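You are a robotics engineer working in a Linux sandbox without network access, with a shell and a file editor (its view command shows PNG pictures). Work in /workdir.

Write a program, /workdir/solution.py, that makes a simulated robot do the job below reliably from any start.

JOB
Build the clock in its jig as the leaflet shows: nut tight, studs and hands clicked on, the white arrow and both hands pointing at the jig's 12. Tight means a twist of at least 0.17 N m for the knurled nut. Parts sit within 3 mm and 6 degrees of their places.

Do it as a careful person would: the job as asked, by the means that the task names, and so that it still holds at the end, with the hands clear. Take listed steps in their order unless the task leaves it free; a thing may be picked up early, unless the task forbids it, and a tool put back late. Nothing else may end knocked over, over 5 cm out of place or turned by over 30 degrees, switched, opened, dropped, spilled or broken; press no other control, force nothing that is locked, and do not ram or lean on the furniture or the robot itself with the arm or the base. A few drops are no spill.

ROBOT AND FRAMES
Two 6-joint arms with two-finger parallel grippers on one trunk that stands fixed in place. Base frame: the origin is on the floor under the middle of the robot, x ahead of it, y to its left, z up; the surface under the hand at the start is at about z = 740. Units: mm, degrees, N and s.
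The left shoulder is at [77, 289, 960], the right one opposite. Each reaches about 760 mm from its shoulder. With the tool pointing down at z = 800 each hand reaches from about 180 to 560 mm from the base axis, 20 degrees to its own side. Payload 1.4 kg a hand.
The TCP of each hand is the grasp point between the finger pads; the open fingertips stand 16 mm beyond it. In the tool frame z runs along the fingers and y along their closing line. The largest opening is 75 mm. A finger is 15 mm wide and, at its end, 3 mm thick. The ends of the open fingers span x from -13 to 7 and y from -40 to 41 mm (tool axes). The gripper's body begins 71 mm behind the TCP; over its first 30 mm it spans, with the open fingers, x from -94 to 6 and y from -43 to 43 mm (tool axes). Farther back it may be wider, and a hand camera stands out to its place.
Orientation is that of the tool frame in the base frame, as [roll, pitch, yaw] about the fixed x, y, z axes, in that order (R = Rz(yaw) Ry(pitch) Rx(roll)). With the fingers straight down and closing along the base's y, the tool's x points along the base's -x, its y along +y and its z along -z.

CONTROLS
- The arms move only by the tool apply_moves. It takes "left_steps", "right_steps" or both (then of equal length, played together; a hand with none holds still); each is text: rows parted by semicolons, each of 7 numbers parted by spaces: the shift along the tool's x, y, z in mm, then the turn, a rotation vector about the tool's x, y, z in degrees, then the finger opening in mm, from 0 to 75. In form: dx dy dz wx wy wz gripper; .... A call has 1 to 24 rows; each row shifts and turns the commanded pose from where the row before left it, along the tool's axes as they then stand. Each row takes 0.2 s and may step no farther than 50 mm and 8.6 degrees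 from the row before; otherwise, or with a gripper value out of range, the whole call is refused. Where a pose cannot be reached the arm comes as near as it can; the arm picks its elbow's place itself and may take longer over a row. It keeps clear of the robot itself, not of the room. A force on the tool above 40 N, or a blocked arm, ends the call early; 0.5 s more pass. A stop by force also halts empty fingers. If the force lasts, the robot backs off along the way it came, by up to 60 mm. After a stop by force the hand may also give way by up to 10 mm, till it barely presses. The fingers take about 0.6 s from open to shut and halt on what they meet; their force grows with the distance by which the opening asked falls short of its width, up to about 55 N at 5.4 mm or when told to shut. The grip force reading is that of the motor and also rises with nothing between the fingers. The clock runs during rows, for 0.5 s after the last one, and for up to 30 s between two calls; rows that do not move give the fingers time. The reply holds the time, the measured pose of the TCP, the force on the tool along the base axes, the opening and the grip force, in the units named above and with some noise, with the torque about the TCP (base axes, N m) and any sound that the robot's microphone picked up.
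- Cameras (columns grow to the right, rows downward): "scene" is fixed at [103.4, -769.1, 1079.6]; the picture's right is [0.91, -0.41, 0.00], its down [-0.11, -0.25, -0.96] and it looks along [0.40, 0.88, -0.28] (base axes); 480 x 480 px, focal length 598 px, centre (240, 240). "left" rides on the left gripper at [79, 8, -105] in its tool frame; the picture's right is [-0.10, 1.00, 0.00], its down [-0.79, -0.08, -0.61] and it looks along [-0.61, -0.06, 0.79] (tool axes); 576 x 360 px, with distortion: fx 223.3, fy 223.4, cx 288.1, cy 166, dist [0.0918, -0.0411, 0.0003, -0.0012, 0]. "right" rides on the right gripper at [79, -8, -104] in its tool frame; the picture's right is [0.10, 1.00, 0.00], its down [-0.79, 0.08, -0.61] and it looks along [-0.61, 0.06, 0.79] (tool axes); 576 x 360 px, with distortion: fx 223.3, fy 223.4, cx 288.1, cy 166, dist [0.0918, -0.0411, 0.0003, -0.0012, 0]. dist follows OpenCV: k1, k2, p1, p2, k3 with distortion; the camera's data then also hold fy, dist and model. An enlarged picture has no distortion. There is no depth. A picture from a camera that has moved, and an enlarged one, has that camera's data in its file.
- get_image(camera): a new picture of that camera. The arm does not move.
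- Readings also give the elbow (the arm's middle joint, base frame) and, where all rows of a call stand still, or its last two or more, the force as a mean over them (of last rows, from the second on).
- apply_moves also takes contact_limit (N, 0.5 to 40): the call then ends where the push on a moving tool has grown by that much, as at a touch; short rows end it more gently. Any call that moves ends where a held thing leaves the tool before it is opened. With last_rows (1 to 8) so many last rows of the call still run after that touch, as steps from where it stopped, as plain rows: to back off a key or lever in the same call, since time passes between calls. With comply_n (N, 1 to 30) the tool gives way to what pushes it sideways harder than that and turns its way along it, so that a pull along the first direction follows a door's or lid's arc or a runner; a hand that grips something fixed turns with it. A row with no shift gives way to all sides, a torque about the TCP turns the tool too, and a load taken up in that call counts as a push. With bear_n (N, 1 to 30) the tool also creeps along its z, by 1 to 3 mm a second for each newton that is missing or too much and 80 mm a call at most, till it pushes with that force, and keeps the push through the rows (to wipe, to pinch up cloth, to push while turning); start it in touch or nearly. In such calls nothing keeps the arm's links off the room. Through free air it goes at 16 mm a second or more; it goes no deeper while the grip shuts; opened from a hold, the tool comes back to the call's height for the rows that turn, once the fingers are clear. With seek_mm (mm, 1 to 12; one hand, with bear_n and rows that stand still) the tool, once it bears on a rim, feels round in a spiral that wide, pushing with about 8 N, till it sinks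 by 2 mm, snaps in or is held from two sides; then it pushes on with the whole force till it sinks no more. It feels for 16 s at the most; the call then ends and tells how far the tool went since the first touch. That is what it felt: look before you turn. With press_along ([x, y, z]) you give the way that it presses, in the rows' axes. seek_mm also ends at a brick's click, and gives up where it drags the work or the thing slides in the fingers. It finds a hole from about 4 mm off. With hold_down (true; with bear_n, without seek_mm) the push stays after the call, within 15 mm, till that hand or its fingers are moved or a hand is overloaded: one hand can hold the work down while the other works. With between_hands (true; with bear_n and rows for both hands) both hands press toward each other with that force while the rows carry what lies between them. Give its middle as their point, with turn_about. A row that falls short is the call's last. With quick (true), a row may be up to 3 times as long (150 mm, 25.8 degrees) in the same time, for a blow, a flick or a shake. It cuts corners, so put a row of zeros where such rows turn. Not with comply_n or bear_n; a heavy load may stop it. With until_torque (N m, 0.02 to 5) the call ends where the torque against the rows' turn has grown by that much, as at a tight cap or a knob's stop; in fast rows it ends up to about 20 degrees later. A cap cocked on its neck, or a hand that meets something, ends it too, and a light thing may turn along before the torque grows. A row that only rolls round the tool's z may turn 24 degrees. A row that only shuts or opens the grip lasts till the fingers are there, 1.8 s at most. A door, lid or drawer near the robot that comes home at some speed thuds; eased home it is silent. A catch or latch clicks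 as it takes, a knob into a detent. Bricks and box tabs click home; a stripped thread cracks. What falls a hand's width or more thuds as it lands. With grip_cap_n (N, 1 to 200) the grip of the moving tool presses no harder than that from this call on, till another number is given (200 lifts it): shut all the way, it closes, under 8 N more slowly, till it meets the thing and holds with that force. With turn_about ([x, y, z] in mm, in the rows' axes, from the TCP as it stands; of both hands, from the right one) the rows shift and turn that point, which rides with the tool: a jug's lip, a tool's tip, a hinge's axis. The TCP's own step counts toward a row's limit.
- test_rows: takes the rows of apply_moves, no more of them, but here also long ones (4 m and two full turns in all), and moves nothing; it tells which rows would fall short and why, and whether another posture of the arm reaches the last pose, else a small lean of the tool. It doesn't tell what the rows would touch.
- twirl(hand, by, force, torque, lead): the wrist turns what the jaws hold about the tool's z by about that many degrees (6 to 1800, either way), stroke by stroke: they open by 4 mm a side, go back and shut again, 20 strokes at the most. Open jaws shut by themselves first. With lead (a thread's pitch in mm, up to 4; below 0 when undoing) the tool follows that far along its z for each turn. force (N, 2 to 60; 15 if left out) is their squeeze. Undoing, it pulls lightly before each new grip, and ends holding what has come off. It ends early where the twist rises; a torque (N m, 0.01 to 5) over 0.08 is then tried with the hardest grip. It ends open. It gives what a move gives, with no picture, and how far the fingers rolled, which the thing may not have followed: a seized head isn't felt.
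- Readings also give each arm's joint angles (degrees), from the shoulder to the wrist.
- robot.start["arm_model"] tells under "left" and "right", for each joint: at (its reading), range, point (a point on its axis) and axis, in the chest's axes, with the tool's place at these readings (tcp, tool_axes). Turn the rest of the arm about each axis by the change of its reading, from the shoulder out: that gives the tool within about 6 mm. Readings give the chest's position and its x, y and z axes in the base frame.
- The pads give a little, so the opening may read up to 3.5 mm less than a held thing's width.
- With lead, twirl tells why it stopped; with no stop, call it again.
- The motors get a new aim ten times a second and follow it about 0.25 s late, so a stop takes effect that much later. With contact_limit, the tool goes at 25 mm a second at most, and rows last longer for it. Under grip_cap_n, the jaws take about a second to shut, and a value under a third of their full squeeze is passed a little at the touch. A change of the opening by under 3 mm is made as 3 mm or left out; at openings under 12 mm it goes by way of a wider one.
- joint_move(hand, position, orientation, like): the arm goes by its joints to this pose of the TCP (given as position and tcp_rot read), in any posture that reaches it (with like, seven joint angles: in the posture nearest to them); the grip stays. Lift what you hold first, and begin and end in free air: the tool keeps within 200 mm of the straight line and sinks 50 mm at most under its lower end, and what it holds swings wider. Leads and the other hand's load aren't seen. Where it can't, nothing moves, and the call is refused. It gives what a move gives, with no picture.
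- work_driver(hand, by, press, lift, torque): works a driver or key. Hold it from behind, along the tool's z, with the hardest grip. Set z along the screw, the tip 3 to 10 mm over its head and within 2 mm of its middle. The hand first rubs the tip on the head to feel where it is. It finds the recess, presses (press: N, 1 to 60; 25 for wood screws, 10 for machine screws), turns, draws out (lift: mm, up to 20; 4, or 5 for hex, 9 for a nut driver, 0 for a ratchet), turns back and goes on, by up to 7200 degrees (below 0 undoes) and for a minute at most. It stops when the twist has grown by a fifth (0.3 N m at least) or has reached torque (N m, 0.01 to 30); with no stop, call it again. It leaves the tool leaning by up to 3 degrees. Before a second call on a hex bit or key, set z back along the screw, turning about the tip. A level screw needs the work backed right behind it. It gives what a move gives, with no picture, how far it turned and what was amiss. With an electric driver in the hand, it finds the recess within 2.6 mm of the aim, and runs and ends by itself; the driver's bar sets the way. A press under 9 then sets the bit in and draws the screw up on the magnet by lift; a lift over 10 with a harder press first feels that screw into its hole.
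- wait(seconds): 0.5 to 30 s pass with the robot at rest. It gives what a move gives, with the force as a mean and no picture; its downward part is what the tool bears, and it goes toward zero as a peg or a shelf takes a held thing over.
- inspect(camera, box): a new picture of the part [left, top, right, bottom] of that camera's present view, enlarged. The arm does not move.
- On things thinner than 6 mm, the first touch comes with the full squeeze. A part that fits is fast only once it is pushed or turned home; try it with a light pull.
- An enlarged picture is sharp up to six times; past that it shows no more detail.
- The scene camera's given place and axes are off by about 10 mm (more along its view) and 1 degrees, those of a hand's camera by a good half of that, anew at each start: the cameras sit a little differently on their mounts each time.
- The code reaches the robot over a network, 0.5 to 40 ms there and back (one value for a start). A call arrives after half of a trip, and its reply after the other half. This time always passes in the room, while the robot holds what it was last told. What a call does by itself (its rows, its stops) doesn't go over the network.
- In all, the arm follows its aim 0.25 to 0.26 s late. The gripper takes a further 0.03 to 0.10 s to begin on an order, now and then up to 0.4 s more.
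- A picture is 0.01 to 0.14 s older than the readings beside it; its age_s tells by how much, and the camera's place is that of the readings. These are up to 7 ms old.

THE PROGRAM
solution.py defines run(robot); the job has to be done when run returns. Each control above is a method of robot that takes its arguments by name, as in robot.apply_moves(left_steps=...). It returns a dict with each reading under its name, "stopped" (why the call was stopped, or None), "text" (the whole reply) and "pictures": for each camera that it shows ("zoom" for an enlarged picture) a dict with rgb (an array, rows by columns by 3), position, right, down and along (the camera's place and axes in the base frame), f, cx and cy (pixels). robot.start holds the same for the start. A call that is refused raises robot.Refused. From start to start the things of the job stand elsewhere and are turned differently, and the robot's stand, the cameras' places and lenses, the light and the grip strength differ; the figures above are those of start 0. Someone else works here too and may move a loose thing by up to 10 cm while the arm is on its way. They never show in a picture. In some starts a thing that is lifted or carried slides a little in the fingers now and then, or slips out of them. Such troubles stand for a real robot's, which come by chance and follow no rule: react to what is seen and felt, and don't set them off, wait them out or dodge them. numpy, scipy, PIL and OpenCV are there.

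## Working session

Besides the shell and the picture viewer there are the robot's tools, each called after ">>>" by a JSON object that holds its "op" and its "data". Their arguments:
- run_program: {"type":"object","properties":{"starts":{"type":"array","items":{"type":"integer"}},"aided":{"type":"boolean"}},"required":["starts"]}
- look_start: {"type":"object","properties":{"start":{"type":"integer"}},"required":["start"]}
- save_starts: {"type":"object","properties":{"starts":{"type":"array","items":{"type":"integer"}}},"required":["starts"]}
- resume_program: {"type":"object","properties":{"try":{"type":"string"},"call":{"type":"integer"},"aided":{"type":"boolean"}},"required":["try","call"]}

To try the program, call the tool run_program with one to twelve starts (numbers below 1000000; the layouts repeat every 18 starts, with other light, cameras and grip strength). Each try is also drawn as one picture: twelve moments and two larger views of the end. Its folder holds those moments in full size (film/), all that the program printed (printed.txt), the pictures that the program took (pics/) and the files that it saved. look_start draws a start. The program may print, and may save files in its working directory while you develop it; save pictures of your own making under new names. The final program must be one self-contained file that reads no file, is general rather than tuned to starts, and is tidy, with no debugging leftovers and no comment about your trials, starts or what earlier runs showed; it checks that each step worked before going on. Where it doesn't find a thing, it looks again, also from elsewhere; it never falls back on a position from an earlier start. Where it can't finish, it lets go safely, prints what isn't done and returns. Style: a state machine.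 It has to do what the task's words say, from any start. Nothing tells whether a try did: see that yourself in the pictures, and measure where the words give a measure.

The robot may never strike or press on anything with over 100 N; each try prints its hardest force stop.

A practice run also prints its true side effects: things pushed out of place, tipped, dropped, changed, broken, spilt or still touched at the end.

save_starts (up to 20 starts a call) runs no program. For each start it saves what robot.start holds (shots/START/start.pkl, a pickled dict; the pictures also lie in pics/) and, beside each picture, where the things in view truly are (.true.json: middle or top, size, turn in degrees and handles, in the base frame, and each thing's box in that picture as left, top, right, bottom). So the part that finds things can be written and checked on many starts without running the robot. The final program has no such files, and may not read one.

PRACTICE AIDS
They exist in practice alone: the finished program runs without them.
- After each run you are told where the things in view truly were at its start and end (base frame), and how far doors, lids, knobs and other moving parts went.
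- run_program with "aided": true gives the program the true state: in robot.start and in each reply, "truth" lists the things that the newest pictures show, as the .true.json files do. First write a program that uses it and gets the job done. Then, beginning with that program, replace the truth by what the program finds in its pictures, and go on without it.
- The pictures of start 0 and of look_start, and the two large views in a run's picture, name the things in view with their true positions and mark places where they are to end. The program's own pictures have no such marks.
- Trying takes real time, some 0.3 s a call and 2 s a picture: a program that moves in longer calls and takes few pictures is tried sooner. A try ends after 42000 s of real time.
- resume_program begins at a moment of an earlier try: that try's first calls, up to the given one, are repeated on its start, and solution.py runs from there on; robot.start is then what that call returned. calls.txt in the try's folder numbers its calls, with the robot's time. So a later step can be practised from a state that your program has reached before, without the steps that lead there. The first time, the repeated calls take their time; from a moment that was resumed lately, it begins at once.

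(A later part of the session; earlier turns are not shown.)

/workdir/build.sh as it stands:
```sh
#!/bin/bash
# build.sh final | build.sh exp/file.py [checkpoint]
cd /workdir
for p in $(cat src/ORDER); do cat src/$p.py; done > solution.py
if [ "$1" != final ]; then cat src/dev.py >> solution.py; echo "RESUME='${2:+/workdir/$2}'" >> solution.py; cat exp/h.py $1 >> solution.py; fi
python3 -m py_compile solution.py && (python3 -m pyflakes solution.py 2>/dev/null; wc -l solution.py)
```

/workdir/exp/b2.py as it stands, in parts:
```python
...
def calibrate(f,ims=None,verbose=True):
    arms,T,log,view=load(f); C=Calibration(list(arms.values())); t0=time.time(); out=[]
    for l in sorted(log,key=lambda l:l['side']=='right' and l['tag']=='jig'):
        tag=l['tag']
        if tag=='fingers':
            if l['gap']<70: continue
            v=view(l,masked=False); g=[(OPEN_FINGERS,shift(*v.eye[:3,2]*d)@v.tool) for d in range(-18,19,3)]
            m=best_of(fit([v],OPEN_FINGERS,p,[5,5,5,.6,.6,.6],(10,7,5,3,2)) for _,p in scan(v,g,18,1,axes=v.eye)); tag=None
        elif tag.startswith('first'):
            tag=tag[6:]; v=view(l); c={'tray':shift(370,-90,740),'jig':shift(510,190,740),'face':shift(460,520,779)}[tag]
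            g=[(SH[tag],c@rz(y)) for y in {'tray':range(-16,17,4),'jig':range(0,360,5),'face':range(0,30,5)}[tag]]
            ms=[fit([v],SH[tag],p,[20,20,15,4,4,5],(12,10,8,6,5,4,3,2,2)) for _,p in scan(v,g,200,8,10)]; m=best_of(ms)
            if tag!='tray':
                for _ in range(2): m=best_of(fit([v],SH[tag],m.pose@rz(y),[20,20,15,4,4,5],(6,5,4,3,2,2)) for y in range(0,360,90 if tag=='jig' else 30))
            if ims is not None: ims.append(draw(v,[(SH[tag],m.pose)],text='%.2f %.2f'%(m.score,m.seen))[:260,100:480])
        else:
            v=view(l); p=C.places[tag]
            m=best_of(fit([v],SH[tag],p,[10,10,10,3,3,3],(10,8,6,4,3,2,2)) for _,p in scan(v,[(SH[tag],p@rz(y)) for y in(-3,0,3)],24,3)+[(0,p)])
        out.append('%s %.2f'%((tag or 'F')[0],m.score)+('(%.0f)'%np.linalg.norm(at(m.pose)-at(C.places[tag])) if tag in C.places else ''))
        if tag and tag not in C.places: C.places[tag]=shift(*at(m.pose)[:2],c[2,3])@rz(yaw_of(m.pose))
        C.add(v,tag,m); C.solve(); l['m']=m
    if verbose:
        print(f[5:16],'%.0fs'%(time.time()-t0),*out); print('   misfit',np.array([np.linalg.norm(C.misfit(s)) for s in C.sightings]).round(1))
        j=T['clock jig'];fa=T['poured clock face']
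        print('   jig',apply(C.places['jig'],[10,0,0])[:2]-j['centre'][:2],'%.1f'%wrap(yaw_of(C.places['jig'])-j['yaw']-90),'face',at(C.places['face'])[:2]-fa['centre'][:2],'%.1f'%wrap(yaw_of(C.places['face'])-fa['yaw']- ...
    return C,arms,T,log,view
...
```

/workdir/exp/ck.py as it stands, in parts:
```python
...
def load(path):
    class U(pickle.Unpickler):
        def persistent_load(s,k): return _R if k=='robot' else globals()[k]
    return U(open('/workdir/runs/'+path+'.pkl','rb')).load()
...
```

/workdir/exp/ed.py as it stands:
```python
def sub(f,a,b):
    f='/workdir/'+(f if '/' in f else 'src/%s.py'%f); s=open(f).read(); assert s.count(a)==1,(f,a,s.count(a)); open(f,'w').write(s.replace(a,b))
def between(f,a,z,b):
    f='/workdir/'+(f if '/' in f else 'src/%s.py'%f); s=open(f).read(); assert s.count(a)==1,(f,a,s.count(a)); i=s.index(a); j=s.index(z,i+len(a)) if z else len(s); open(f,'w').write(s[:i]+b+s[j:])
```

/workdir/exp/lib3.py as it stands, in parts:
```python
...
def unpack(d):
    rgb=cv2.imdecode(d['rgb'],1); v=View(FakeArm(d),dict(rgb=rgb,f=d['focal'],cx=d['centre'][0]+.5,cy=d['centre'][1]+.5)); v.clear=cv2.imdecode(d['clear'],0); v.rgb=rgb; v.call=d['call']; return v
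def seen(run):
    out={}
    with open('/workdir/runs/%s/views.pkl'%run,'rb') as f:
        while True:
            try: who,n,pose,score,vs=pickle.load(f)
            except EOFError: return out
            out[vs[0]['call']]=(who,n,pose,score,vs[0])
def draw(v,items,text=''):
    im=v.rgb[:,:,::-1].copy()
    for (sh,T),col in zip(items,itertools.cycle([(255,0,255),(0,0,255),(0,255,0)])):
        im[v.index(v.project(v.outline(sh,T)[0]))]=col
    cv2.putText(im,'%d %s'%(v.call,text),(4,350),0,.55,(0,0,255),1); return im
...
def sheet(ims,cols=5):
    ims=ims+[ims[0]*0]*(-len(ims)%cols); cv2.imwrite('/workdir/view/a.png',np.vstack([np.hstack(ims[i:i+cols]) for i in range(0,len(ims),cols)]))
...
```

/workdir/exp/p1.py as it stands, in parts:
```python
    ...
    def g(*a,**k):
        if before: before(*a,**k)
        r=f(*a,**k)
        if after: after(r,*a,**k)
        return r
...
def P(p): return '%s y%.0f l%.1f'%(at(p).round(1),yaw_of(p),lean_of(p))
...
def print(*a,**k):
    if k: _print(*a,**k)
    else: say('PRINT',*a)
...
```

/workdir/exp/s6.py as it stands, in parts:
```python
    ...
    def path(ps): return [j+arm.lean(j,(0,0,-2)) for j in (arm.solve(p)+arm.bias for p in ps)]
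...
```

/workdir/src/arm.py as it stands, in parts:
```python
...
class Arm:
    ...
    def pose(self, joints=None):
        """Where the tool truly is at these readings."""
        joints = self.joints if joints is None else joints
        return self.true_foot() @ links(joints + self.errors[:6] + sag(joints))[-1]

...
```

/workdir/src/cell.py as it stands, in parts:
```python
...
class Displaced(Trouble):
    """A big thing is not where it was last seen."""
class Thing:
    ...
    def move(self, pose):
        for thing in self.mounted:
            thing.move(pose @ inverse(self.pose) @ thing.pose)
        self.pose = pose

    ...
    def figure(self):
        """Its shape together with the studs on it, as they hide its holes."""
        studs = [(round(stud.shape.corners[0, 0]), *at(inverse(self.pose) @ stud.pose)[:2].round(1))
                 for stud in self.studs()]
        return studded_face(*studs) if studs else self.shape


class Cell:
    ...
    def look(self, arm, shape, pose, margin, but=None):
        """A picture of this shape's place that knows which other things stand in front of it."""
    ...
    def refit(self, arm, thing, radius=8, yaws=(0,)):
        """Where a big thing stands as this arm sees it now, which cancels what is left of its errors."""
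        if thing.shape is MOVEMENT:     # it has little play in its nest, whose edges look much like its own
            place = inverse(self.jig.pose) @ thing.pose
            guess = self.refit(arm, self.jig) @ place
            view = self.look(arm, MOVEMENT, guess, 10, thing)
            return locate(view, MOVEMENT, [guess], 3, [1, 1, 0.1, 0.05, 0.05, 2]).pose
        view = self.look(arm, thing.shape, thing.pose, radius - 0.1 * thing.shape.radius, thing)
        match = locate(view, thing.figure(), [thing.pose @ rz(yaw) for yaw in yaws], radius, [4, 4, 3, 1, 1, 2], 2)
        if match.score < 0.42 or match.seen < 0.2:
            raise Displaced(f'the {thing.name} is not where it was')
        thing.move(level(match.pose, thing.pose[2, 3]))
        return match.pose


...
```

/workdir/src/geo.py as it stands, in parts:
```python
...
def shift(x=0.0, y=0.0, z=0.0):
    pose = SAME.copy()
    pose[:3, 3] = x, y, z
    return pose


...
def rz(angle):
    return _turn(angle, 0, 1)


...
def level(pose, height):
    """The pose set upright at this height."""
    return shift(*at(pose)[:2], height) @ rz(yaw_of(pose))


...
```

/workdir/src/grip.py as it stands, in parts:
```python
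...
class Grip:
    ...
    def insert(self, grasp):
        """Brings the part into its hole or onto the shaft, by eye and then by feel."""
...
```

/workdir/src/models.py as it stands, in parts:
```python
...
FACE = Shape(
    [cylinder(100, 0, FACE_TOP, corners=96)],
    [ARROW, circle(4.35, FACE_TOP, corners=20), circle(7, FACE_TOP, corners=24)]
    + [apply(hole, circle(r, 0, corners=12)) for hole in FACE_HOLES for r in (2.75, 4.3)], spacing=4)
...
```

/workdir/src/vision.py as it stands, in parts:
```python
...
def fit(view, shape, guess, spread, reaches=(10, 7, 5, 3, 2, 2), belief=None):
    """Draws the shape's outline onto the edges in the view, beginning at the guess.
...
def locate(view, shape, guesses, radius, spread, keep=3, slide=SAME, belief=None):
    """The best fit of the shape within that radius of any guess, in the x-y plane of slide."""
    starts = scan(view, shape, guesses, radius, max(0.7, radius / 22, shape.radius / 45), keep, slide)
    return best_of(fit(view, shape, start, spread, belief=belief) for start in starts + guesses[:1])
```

```bash
cd /workdir && cat src/arm.py
```

```text
# ---------------------------------------------------------------- arms

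JOINT_RANGE = np.array([[-140, -80, 30, -86, -86, -116], [140, 112, 170, 86, 86, 116]], float)
SPARE = np.array([1.5, 1.5, 6, 1.5, 1.5, 1.5])               # beyond that range, for corrections
STIFFNESS = np.radians([80, 80, 80, 15, 10, 10])            # N m for each degree off the aim
FRICTION = np.array([0.3, 1.1, 0.8, 0.75, 0.5, 0.5])        # degrees by which a joint trails its aim
DITHER = np.array([0.9, 2.4, 2.2, 2.6, 2.0, 1.8])           # a swing that frees each joint
FLEX = np.array([0, 0.04, 0.08, 0.3, 0.6, 0])               # degrees of sag for each N m
PLAY = np.array([0, 0, 0, 0.12, 0.07, 0])
STRIDE = np.array([6, 6, 6, 6, 6, 7.5])                     # degrees in a row, on the way
TUCKED = np.array([12, 92, 70, 0])                          # the middle joints of an arm that is drawn in
SHOULDER = np.eye(6)[1]
TOOL = shift(44, 0, 166.3)
# How far a reading may be off: joint offsets, the camera's mount, the shift and lean of the foot.
ERROR_SPREAD = np.array([1, 1, 1, 3, 3, 3, 5, 5, 5, 0.6, 0.6, 0.6, 8, 8, 8, 0.6, 1])


def links(joints):
    """The frames of the six joints and of the tool, from the arm's foot."""
    a, b, c, d, e, f = joints
    steps = [rz(a), shift(20) @ ry(b), shift(z=264) @ ry(c), shift(-60, 0, 245) @ ry(d),
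             shift(z=74) @ rx(e), rz(f), TOOL]
    return np.array(list(itertools.accumulate(steps, np.matmul)))


def joint_axes(frames):
    return frames[range(6), :3, [2, 1, 1, 1, 0, 2]]


def joints_for(tools, least_elbow=15):
    """The joints that bring the tool to each of these poses, or as near as the stretched arm gets."""
    x, y, z = np.moveaxis(tools[..., :3, 3] - tools[..., :3, :3] @ at(TOOL), -1, 0)
    swing = np.arctan2(y, x)
    first, second, third = np.moveaxis(tools[..., :3, :3], (-2, -1), (0, 1))
    out, across = np.cos(swing) * first + np.sin(swing) * second, np.cos(swing) * second - np.sin(swing) * first
    pitch = np.arctan2(out[2], third[2]) % (2 * np.pi)
    flange = np.cos(pitch) * out - np.sin(pitch) * third
    ahead, above = np.hypot(x, y) - 20 - 74 * np.sin(pitch), z - 74 * np.cos(pitch)
    upper, fore, crook = 264, np.hypot(60, 245), np.arctan2(60, 245)
    bend = np.arccos(np.clip((ahead ** 2 + above ** 2 - upper ** 2 - fore ** 2) / (2 * upper * fore), -1, 1))
    bend = np.maximum(bend, np.radians(least_elbow) - crook)
    shoulder = np.arctan2(ahead, above) - np.arctan2(fore * np.sin(bend), upper + fore * np.cos(bend))
    return np.degrees(np.stack([swing, shoulder, bend + crook, pitch - shoulder - bend - crook,
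                                -np.arcsin(np.clip(across[2], -1, 1)), np.arctan2(-flange[1], flange[0])], axis=-1))


def sag(joints):
    """How far the arm's own weight bends each joint beyond its motor."""
    frames = links(joints)
    places = frames[:, :3, 3]
    masses = np.array([0, 1.4, 1.0, 0.45, 1.1, 0])[:, None]
    middles = (places[:-1] + places[1:]) / 2
    middles[3:5] = places[3:5] + [[50], [70]] * frames[3:5, :3, 2]
    beyond = np.cumsum(np.c_[masses * middles, masses][::-1], axis=0)[::-1]
    levers, axes = beyond[:, :3] - beyond[:, 3:] * places[:6], joint_axes(frames)
    torques = 9.81e-3 * (levers[:, 0] * axes[:, 1] - levers[:, 1] * axes[:, 0])
    return FLEX * torques + PLAY * np.tanh(torques / 0.05)


def room(joints):
    """Degrees left to the nearest end of a joint."""
    return np.minimum(joints - JOINT_RANGE[0], JOINT_RANGE[1] - joints).min(axis=-1)


class Arm:
    """One arm: its readings, the aim of its motors, and the errors found in its readings."""

    def __init__(self, robot, side):
        self.robot, self.side = robot, side
        self.outward = 1 if side == 'left' else -1
        self.foot = shift(60, 300 * self.outward, 960)
        self.errors, self.load, self.snaps = np.zeros(len(ERROR_SPREAD)), None, 0
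        self.take(robot.start)
        self.aim, self.opening, self.bias, self.gain = self.joints, OPEN, np.zeros(6), 0.7
        self.lens = robot.start['pictures'][side]
        self.mount = inverse(self.as_read(self.joints)) @ camera_pose(self.lens)
        self.offsets = 0.01 * np.eye(6, 7)

    def take(self, reply):
        pose = shift(*reply[self.side + '_position'])
        pose[:3, :3] = Rotation.from_euler('xyz', reply[self.side + '_tcp_rot'], degrees=True).as_matrix()
        self.joints = joints_for(inverse(self.foot) @ pose)
        self.gap = reply[self.side + '_finger_gap']
        self.force = np.array(reply.get(self.side + '_mean force', reply[self.side + '_wrist_force']))
        self.torque = np.array(reply[self.side + '_wrist_torque'])
        self.listen(reply)

    def heed(self, picture):
        """Takes the pose from a picture, less its steady offset against the readings (by least squares)."""
        tool = camera_pose(picture) @ inverse(self.mount)
        terms = np.c_[tool[:3, :3], np.eye(3)]
        self.offsets += terms.T @ np.c_[terms, at(self.as_read(self.joints)) - at(tool)]
        offset = terms @ np.linalg.solve(self.offsets[:, :6], self.offsets[:, 6])
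        self.joints = joints_for(inverse(self.foot) @ shift(*offset) @ tool)

    def listen(self, reply):
        """Counts the parts that are heard to snap in, less those that pop out again."""
        self.snaps += reply.get('text', '').count('snap') - reply.get('text', '').count('pop')
        return reply

    def as_read(self, joints):
        return self.foot @ links(joints)[-1]

    def true_foot(self):
        return self.foot @ from_step([*self.errors[12:], 0])

    def true_mount(self):
        return self.mount @ from_step(self.errors[6:12])

    def pose(self, joints=None):
        """Where the tool truly is at these readings."""
        joints = self.joints if joints is None else joints
        return self.true_foot() @ links(joints + self.errors[:6] + sag(joints))[-1]

    def camera(self, joints=None):
        return self.pose(joints) @ self.true_mount()

    def solve_roughly(self, poses):
        elbow = JOINT_RANGE[0, 2] - SPARE[2] + self.errors[2]
        return joints_for(inverse(self.true_foot()) @ poses, elbow) - self.errors[:6]

    def solve(self, pose):
        """The readings at which the tool truly has this pose."""
        joints = self.solve_roughly(pose)
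        return joints - sag(joints)

    def look(self, point=None, width=None, masked=True):
        """A picture of about that many mm round the point; without a point, the whole view."""
        size = np.array(self.lens['rgb'].shape[1::-1], float)
        middle = half = size / 2
        if point is not None:
            local = apply(inverse(self.camera()), point)
            flat = local[:2] / max(local[2], 10)
            square = min(flat @ flat, 1.5)
            flat *= 1 + self.lens['dist'][0] * square + self.lens['dist'][1] * square ** 2
            half = size / 2 * np.clip(self.lens['f'] * width / max(local[2], 10) / size[1], 1 / 6, 1)
            middle = np.clip(self.lens['f'] * flat + [self.lens['cx'], self.lens['cy']], half, size - half)
        box = [round(float(edge)) for edge in (*(middle - half), *(middle + half))]
        picture = self.listen(self.robot.inspect(camera=self.side, box=box))['pictures']['zoom']
        self.heed(picture)
        view = View(self, picture)
        if masked:
            view.cover(gripper(round(self.gap)), view.tool, 2 + view.focal / 300)
        return view

    def rows(self, path):
        """The rows that take the aim through these joints."""
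        rows, start = [], self.aim
        for end in path:
            for count in itertools.count(1 + int(np.abs(end - start).max() / 8)):
                poses = [self.as_read(joints) for joints in np.linspace(start, end, count + 1)]
                steps = np.array([to_step(inverse(a) @ b) for a, b in zip(poses, poses[1:])])
                if (np.linalg.norm(steps.reshape(-1, 2, 3), axis=2) < [40, 8]).all():
                    break
            rows += [' '.join(f'{value:.4f}' for value in (*step, self.opening)) for step in steps]
            start = end
        return rows

    def trunk_room(self, joints, gap):
        own = [apply(self.as_read(joints), gripper(round(gap)).cloud), apply(self.foot @ links(joints)[3], WRIST.cloud)]
        return TRUNK.distance(np.vstack(own)).min()

    def off_trunk(self, joints):
        """These joints, or else near ones that the robot does not refuse for coming too close to its trunk."""
        room_at = functools.partial(self.trunk_room, gap=max(self.gap, self.opening))
        for _ in range(10):
            if room_at(joints) > 5.5:
                break
            tool = links(joints)[-1]
            joints = max(joints_for(shift(2) @ tool), joints_for(raised(tool, 2)), key=room_at)
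        return joints

    def send(self, path, **options):
        path = np.clip([self.off_trunk(joints) for joints in path], JOINT_RANGE[0] - SPARE, JOINT_RANGE[1] + SPARE)
        rows = self.rows(path)
        for first in range(0, len(rows), 24):
            steps = {self.side + '_steps': '; '.join(rows[first:first + 24])}
            reply = self.robot.apply_moves(**steps, **options)
            self.take(reply)
            if reply['stopped'] or 'out of reach' in reply['text']:
                self.anchor()
                raise Trouble(f"the {self.side} arm was stopped: {reply['stopped'] or 'out of reach'}")
        self.aim = np.array(path[-1])

    def anchor(self):
        """Sets the aim of the motors to where the arm is, so that it is known again."""
        self.aim = self.joints
        pose = self.as_read(self.aim)
        angles = Rotation.from_matrix(pose[:3, :3]).as_euler('xyz', degrees=True)
        try:
            self.take(self.robot.joint_move(hand=self.side, position=at(pose).tolist(), orientation=angles.tolist()))
        except self.robot.Refused:
            pass

    def jacobian(self, joints):
        """The shift of the fingertips for each degree of each joint."""
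        frames = links(joints + self.errors[:6])
        return np.radians(np.cross(joint_axes(frames), apply(frames[-1], [0, 0, 16]) - frames[:6, :3, 3]))

    def lean(self, joints, force):
        """How far the aim must lie beyond the joints for the fingertips to push with this force."""
        return np.degrees(self.jacobian(joints)) @ force / 1000 / STIFFNESS

    def swing(self, joints):
        """A swing of all joints beyond their friction that hardly moves the fingertips."""
        signs = np.array([(1, *rest) for rest in itertools.product(BOTH, repeat=5)])
        shifts = signs * (DITHER - FRICTION) @ self.jacobian(joints)
        return DITHER * signs[np.linalg.norm(shifts, axis=1).argmin()]

    def set_opening(self, opening, **options):
        self.opening = float(np.clip(opening, 0, OPEN))
        self.send([self.aim] * 3, **options)

    def relax(self):
        """Stops pushing."""
        self.send([self.joints + self.bias])

    def way(self, pose, floor, tuck):
        """A path to the pose that keeps the gripper above the floor and draws the arm in by a share."""
        goal = self.solve(pose)
        path = []
        for share in np.linspace(0, 1, 2 + int(np.abs((goal - self.aim) / STRIDE).max() + 6 * tuck)):
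            joints = self.aim + share * (goal - self.aim)
            joints[1:5] += tuck * np.sin(np.pi * share) * (TUCKED - joints[1:5])
            between = self.pose(joints)
            short = floor - lowest(between, gripper(OPEN).corners)
            path.append(self.solve(raised(between, short)) if short > 0 else joints)
        return path + [goal]

    def travel(self, path):
        self.send(path + path[-1:])
        self.anchor()
        self.bias, self.gain = np.zeros(6), 0.7

    def glide(self, pose, step=10):
        """Goes along a straight line, by that many mm a row."""
        start = self.pose(self.aim - self.bias)
        whole = to_step(inverse(start) @ pose)
        shares = np.linspace(0, 1, 2 + int(np.linalg.norm(whole) / step))[1:]
        self.send([self.solve(start @ from_step(share * whole)) + self.bias for share in shares])

    def learn(self, pose):
        """Takes a share of this miss into the bias; the share shrinks as the misses average out."""
        miss = self.solve(pose) - self.joints
        self.bias = self.bias + self.gain * miss / max(1, np.abs(miss).max() / 2.5)
        self.gain = max(0.3, self.gain / (1 + self.gain))

    def settle(self, pose, force=(0, 0, 0), swings=9):
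        """Goes straight to a near pose in fading swings, which leave each joint amid its friction."""
        start, goal = self.aim, self.solve(pose) + self.bias
        swing = self.swing(goal)
        goal = goal + self.lean(goal, force)
        lead = int(np.linalg.norm(to_step(inverse(self.as_read(start)) @ self.as_read(goal))) / 6)
        self.send([start + (goal - start) * min(1, (i + lead + 1) / (lead + 1))
                   + swing * (-1) ** i * min(1, 1 - i / swings) for i in range(-lead, swings + 1)])

    def reach(self, pose, level=1.0, upright=1.5, tries=4):
        """Settles at the pose till the readings agree with it within these distances."""
        bias = self.bias
        for _ in range(tries):
            self.settle(pose)
            self.learn(pose)
            miss = apply(self.pose(), TIP[0]) - apply(pose, TIP[0])
            if np.hypot(*miss[:2]) < level and abs(miss[2]) < upright:
                return
        if tries > 2 and np.linalg.norm(miss) > 4.5:    # not friction, but something in the way
            self.bias = bias
            self.settle(pose)

    def arc_over(self, pose, height):
        """The pose that high over this one from which the shoulder alone lowers the tool into it."""
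        joints = self.solve(pose)
        return self.pose(joints + SHOULDER * height / self.jacobian(joints)[1, 2])

    def lower(self, height):
        """Sinks to that height, or onto what is in the way, while all joints but the shoulder stick."""
        turn = (height - self.pose()[2, 3]) / self.jacobian(self.joints)[1, 2]
        turn += (self.joints + self.bias + FRICTION - self.aim)[1]
        self.send([self.aim + SHOULDER * part for part in np.linspace(0, turn, 2 + int(abs(turn) / 0.5))[1:]])

    def stir(self, pose, down, side, turns=3):
        """Pushes down at the pose while a fading push goes round and round it."""
        goal = self.solve(pose) + self.bias
        swing, count = self.swing(goal), 7 * turns
        self.send([goal + self.lean(goal, apply(rz(360 / 7 * i), [side * (1 - (i / count) ** 2), 0, -down]))
                   + 0.6 * swing * (-1) ** i * (i < count) for i in range(count + 1)])
```

View /workdir/view/a.png

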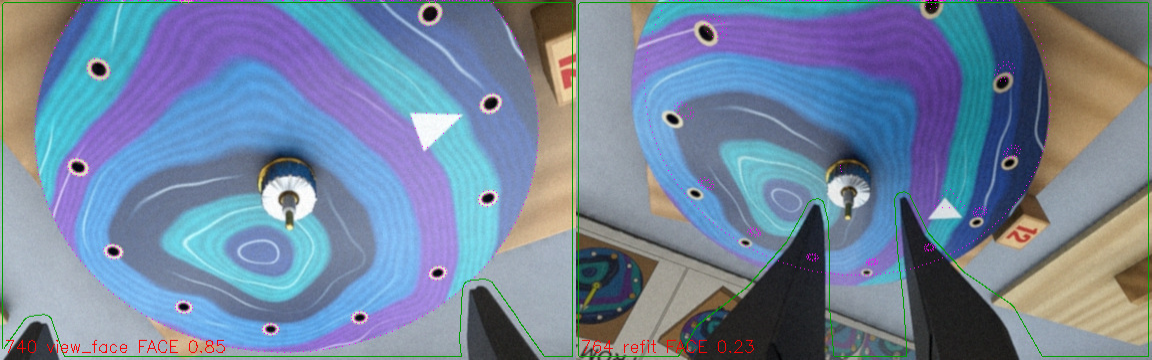

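```bash
cd /workdir && cat exp/ck.py; cat exp/h.py; grep -n "^76[0-5]" runs/068_start64/calls.txt | cut -c1-260
```

```text
# offline: load a checkpoint with the current sources
exec(open('/workdir/exp/lib3.py').read())
class _R:
    class Refused(Exception): pass
def load(path):
    class U(pickle.Unpickler):
        def persistent_load(s,k): return _R if k=='robot' else globals()[k]
    return U(open('/workdir/runs/'+path+'.pkl','rb')).load()
def G(g):
    t=np.degrees(np.arcsin(np.clip(-g.pose[2,0],-1,1)))
    return '%s@%s h%.0f t%.0f %s'%(g.arm.side[0],at(g.rest.pose).round(),bearing(-g.pose[:,0]),t,g.rest.base.name if g.rest.base else '')
def picture(run,n):
    import json
    d=json.load(open('/workdir/runs/%s/pics/%03d_zoom.json'%(run,n))); d['rgb']=cv2.imread('/workdir/runs/%s/pics/%03d_zoom.png'%(run,n))[:,:,::-1].copy(); return d
def view_of(arm,run,n,gap=75):
    d=picture(run,n); arm.joints=joints_for(inverse(arm.foot)@camera_pose(d)@inverse(arm.mount)); v=View(arm,d); v.rgb=d['rgb']; v.call=n
    v.cover(gripper(gap),v.tool,2+v.focal/300); return v
760:760 1190.0 s apply_moves
761:761 1191.3 s apply_moves
762:762 1192.0 s apply_moves
763:763 1193.8 s apply_moves
764:764 1193.8 s inspect
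765:765 1194.6 s joint_move
```

```bash
cd /workdir && cat exp/lib3.py; cat src/dev.py | head -80
```

```text
import os,sys,pickle,glob,time
os.environ['OPENBLAS_NUM_THREADS']='1'
exec(''.join(open('/workdir/src/%s.py'%p).read() for p in open('/workdir/src/ORDER').read().split()))
np.set_printoptions(precision=2,suppress=True,linewidth=200)
class FakeArm:
    def __init__(s,d): s.d=d; s.joints=d['joints']; s.side=d['side']; s.gap=d['gap']
    def camera(s): return s.d['eye']
    def pose(s): return s.d['tool']
def unpack(d):
    rgb=cv2.imdecode(d['rgb'],1); v=View(FakeArm(d),dict(rgb=rgb,f=d['focal'],cx=d['centre'][0]+.5,cy=d['centre'][1]+.5)); v.clear=cv2.imdecode(d['clear'],0); v.rgb=rgb; v.call=d['call']; return v
def seen(run):
    out={}
    with open('/workdir/runs/%s/views.pkl'%run,'rb') as f:
        while True:
            try: who,n,pose,score,vs=pickle.load(f)
            except EOFError: return out
            out[vs[0]['call']]=(who,n,pose,score,vs[0])
def draw(v,items,text=''):
    im=v.rgb[:,:,::-1].copy()
    for (sh,T),col in zip(items,itertools.cycle([(255,0,255),(0,0,255),(0,255,0)])):
        im[v.index(v.project(v.outline(sh,T)[0]))]=col
    cv2.putText(im,'%d %s'%(v.call,text),(4,350),0,.55,(0,0,255),1); return im
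def crop(v,sh,T,text='',half=70,k=3):
    c=v.project(apply(T,sh.middle)); half=int(sh.radius*1.3*v.scale(at(T))); k=150/half
    M=np.array([[k,0,150-k*c[0]],[0,k,150-k*c[1]]]); im=cv2.warpAffine(v.rgb[:,:,::-1].copy(),M,(300,300),flags=cv2.INTER_CUBIC)
    for p in v.project(v.outline(sh,T)[0])@M[:,:2].T+M[:,2]: cv2.circle(im,tuple(int(x) for x in p.round()),1,(255,0,255),-1)
    cv2.putText(im,'%d %s'%(v.call,text),(4,292),0,.45,(0,0,255),1); return im
def sheet(ims,cols=5):
    ims=ims+[ims[0]*0]*(-len(ims)%cols); cv2.imwrite('/workdir/view/a.png',np.vstack([np.hstack(ims[i:i+cols]) for i in range(0,len(ims),cols)]))
def P(p): return '%s y%.0f l%.1f'%(at(p).round(1),yaw_of(p),lean_of(p))


# ================================================================ DEV HARNESS (not part of the final program)
import os, pickle, sys, time, traceback
cv2.setNumThreads(1)
try:
    import ctypes, glob as _g
    for _l in _g.glob(os.path.dirname(np.__file__)+'/../numpy.libs/libscipy_openblas*'): ctypes.CDLL(_l).scipy_openblas_set_num_threads64_(1)
except Exception as e: print(e)
np.set_printoptions(precision=2, suppress=True, linewidth=200)
class Dev:
    calls=0; t=0; pics=0; f=None; robot=None; t0=time.time(); overlays=True
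def say(*a):
    if Dev.f is None: Dev.f=open('log.txt','w',buffering=1)
    print('%4d %5.0f'%(Dev.calls,Dev.t),*[('%.2f'%x if isinstance(x,(float,np.floating)) else x) for x in a],file=Dev.f)
class Spy:
    def __init__(s,robot): s.r=robot; s.start=robot.start; s.Refused=robot.Refused; Dev.robot=s
    def __getattr__(s,name):
        def call(**k):
            Dev.calls+=1; r=getattr(s.r,name)(**k); Dev.t=r.get('t',Dev.t); Dev.last=r
            if name not in('inspect','get_image'):
                extra=[l for l in r['text'].split('\n') if l.strip() and not l.startswith(('left_','right_','t:','chest')) and 'joints allow a turn' not in l and not l.startswith('stops so far')]
                if extra: say('   >>',name,' | '.join(extra)[:400])
            return r
        return call
def _names(): return {id(v):k for k,v in globals().items() if isinstance(v,Shape) or type(v).__name__=='Kind'}
def save(obj,tag=''):
    N=_names(); 
    class P(pickle.Pickler):
        def persistent_id(s,o):
            if o is Dev.robot: return 'robot'
            if isinstance(o,type) and globals().get(o.__name__) is o and o.__module__==Spy.__module__: return o.__name__
            return N.get(id(o))
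    with open('ck_%d.pkl'%Dev.calls,'wb') as f: P(f).dump(obj)
    say('== checkpoint',tag,'real %.0f cpu %.0f'%(time.time()-Dev.t0,time.process_time()))
def restore(path):
    if not path.endswith('.pkl'):
        import glob
        st=Dev.robot.start; best=[]
        for lg in glob.glob(path+'*/log.txt'):
            for l in open(lg):
                if '== checkpoint' in l and abs(float(l.split()[1])-st['t'])<12:
                    f=os.path.dirname(lg)+'/ck_%s.pkl'%l.split()[0]; c=restore(f).cell
                    best.append((sum(np.linalg.norm(at(a.as_read(a.joints))-st[a.side+'_position']) for a in c.arms),f))
        path=min(best)[1]; say('resuming',min(best))
    class U(pickle.Unpickler):
        def persistent_load(s,k): return Dev.robot if k=='robot' else globals()[k]
    if 'ck_' in path: Dev.calls=int(path.split('_')[-1][:-4])
    return U(open(path,'rb')).load()
_vinit=View.__init__
def _vi(s,arm,picture): _vinit(s,arm,picture); s.rgb=picture['rgb']; s.call=Dev.calls
View.__init__=_vi
def overlay(v,items,text='',name=''):
    im=v.rgb[:,:,::-1].copy(); im[cv2.Canny(v.clear*255,1,2)>0]=(0,160,0)
    for (sh,T),col in zip(items,itertools.cycle([(255,0,255),(0,0,255),(0,255,0)])):
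        im[v.index(v.project(v.outline(sh,T)[0]))]=col
    cv2.putText(im,'%d %s'%(v.call,text),(4,350),0,.55,(0,0,255),1); os.makedirs('o',exist_ok=True)
    cv2.imwrite('o/%04d%s.jpg'%(v.call,name),im,[cv2.IMWRITE_JPEG_QUALITY,93,cv2.IMWRITE_JPEG_SAMPLING_FACTOR,cv2.IMWRITE_JPEG_SAMPLING_FACTOR_444])
_fit,_best=fit,best_of; _of={}
def fit(view,shape,*a,**k):
    m=_fit(view,shape,*a,**k); views=[view]
    if len(_of)>300: _of.pop(next(iter(_of)))
    _of[id(m.pose)]=(views,shape,m); return m
def best_of(ms):
    m=_best(list(ms))
    if id(m.pose) in _of:
        views,shape,_=_of[id(m.pose)]; n=_names().get(id(shape),'?'); who=sys._getframe(1).f_code.co_name
        if who=='locate': who=sys._getframe(2).f_code.co_name
        say('   see',who,n,'%.2f/%.2f'%(m.score,m.seen),at(m.pose).round(1),'yaw %.1f lean %.1f'%(yaw_of(m.pose),lean_of(m.pose)))
        with open('views.pkl','ab') as f: pickle.dump((who,n,m.pose,m.score,[pack(v) for v in views]),f)
        if Dev.overlays: overlay(views[-1],[(shape,m.pose)],'%s %s %.2f'%(who,n,m.score),n)
    _of.clear(); return m

def pack(v): return dict(call=v.call,eye=v.eye,tool=v.tool,focal=v.focal,centre=v.centre,side=v.arm.side,joints=v.joints,gap=v.arm.gap,clear=cv2.imencode('.png',v.clear)[1],rgb=cv2.imencode('.jpg',v.rgb,[cv2.IMWRITE_JPEG_QUALITY,97,cv2.IMWRITE_JPEG_SAMPLING_FACTOR,cv2.IMWRITE_JPEG_SAMPLING_FACTOR_444])[1])
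```

```bash
cd /workdir && cat > exp/z1.py <<'EOF'
exec(open('/workdir/exp/ck.py').read())
S=seen('068_start64'); g=level(S[740][2],782); v=unpack(S[764][4])
print(v.joints)
for rad,yaws,spread in ((8,(0,),[4,4,3,1,1,2]),(16,(0,),[4,4,3,1,1,2]),(16,(0,-3,3),[4,4,3,1,1,2]),(25,(0,-3,3,-6,6),[10,10,10,3,3,3])):
    m=locate(v,FACE,[g@rz(y) for y in yaws],rad,spread,2); print(rad,'%.2f'%m.score,P(m.pose))
    m=fit(v,FACE,m.pose,spread); print('   again %.2f'%m.score,P(m.pose))
EOF
python3 exp/z1.py; grep -h "see refit FACE" runs/068_start*/log.txt | awk '{split($6,a,"/"); print a[1]}' | sort -n | head -20 | tr '\n' ' '; for r in runs/068_start*; do grep -B6 "MISFIT nut" $r/log.txt | grep "refit FACE" | tail -1 | cut -c1-120; done
```

```text
[-10.59  69.17  26.46  74.33  -5.45 -47.76]
8 0.25 [573.3 192.3 782. ] y98 l0.3
   again 0.27 [573.7 192.3 782. ] y98 l0.6
16 0.35 [578.9 196.3 783.3] y98 l0.4
   again 0.36 [578.7 196.2 783.7] y98 l0.6
16 0.35 [578.9 196.3 783.3] y98 l0.4
   again 0.36 [578.7 196.2 783.7] y98 l0.6
25 0.36 [578.8 196.4 783.3] y98 l0.7
   again 0.36 [578.6 196.2 783.8] y98 l1.4
0.23 0.61 0.63 0.64 0.67 0.67 0.67 0.72 0.72 0.72 0.73 0.74 0.75 0.75 0.76 0.76 0.76 0.77 0.77 0.77  513   784    see refit FACE 0.95/0.53 [454.9 238.5 783.2] yaw -2.0 lean 0.2
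 738  1291    see refit FACE 0.87/0.69 [612.8 184.1 783. ] yaw -0.3 lean 0.1
 630  1030    see refit FACE 0.90/0.57 [511.  123.  784.7] yaw 170.0 lean 0.3
 628  1033    see refit FACE 0.79/0.66 [424.2 199.8 783.4] yaw -167.2 lean 0.2
 789  1232    see refit FACE 0.84/0.60 [596.1 190.5 782.4] yaw -1.5 lean 0.2
 810  1243    see refit FACE 0.91/0.54 [535.5 142.7 783.9] yaw -4.0 lean 0.1
 685  1062    see refit FACE 0.63/0.59 [551.8 191.7 783.9] yaw -0.5 lean 0.3
 645   941    see refit FACE 0.82/0.55 [432.1 254.7 783.9] yaw 84.2 lean 0.4
 642   947    see refit FACE 0.77/0.54 [524.7 234.  783.6] yaw 36.9 lean 0.4
 946  1340    see refit FACE 0.81/0.55 [568.3 190.8 785.3] yaw 96.7 lean 0.4
 665   979    see refit FACE 0.78/0.59 [397.3 146.4 783.7] yaw -1.9 lean 0.5
```

```bash
cd /workdir && cat >> exp/z1.py <<'EOF'
m=max((fit(v,FACE,shift(x,y)@g@rz(w),[10,10,10,3,3,3]) for x in range(-16,17,4) for y in range(-16,17,4) for w in(-4,0,4)),key=lambda m:m.score); print('%.2f'%m.score,P(m.pose))
sheet([draw(v,[(FACE,g)]),draw(v,[(FACE,m.pose)])],2)
EOF
python3 exp/z1.py | tail -1; python3 -c "
import json; print(json.load(open('/workdir/runs/068_start64/pics/764_zoom.json')))" 2>&1 | cut -c1-600; ls runs/068_start64/pics | head -3
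```

```text
0.39 [578.5 188.6 783.3] y98 l1.3
Traceback (most recent call last):
  File "<string>", line 2, in <module>
    import json; print(json.load(open('/workdir/runs/068_start64/pics/764_zoom.json')))
                                 ~~~~^^^^^^^^^^^^^^^^^^^^^^^^^^^^^^^^^^^^^^^^^^^^^^^^
FileNotFoundError: [Errno 2] No such file or directory: '/workdir/runs/068_start64/pics/764_zoom.json'
000_left.json
000_left.png
000_right.json
```

View /workdir/view/a.png

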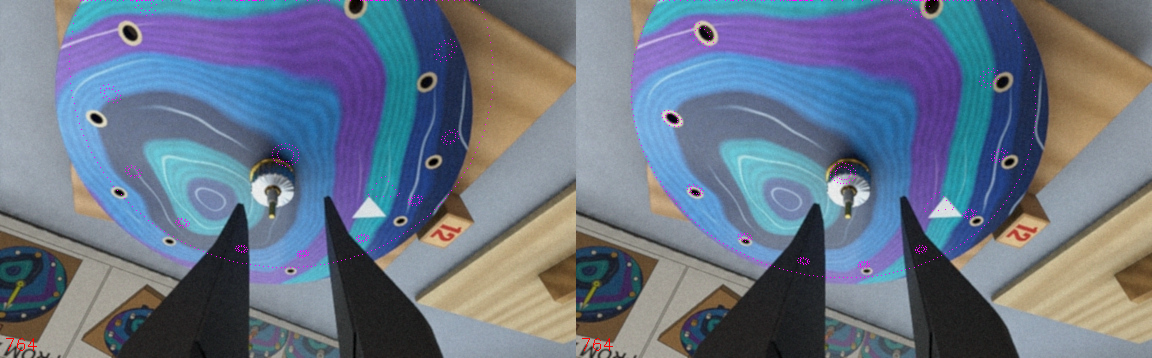

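```bash
cd /workdir && cat > /tmp/e2.py <<'EOF'
import sys; sys.path.insert(0,'exp')
from ed import *
sub('src/cell.py', """        view = self.look(arm, thing.shape, thing.pose, radius - 0.1 * thing.shape.radius, thing)
        match = locate(view, thing.figure(), [thing.pose @ rz(yaw) for yaw in yaws], radius, [4, 4, 3, 1, 1, 2], 2)
        if match.score < 0.42 or match.seen < 0.2:
            raise Displaced(f'the {thing.name} is not where it was')
        thing.move(level(match.pose, thing.pose[2, 3]))
        return match.pose
""", """        for _ in range(2):
            view = self.look(arm, thing.shape, thing.pose, radius - 0.1 * thing.shape.radius, thing)
            match = locate(view, thing.figure(), [thing.pose @ rz(yaw) for yaw in yaws], radius, [4, 4, 3, 1, 1, 2], 2)
            if match.score > 0.42 and match.seen > 0.2:
                thing.move(level(match.pose, thing.pose[2, 3]))
                return match.pose
        raise Displaced(f'the {thing.name} is not where it was')
""")
EOF
python3 /tmp/e2.py; echo NONE > exp/STOP; ./build.sh exp/p1.py; rm -rf old/src_070; cp -r src old/src_070; df -h /workdir | tail -1
```

```text
2465 solution.py
/dev/vda        252G   22G   60G  27% /
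```

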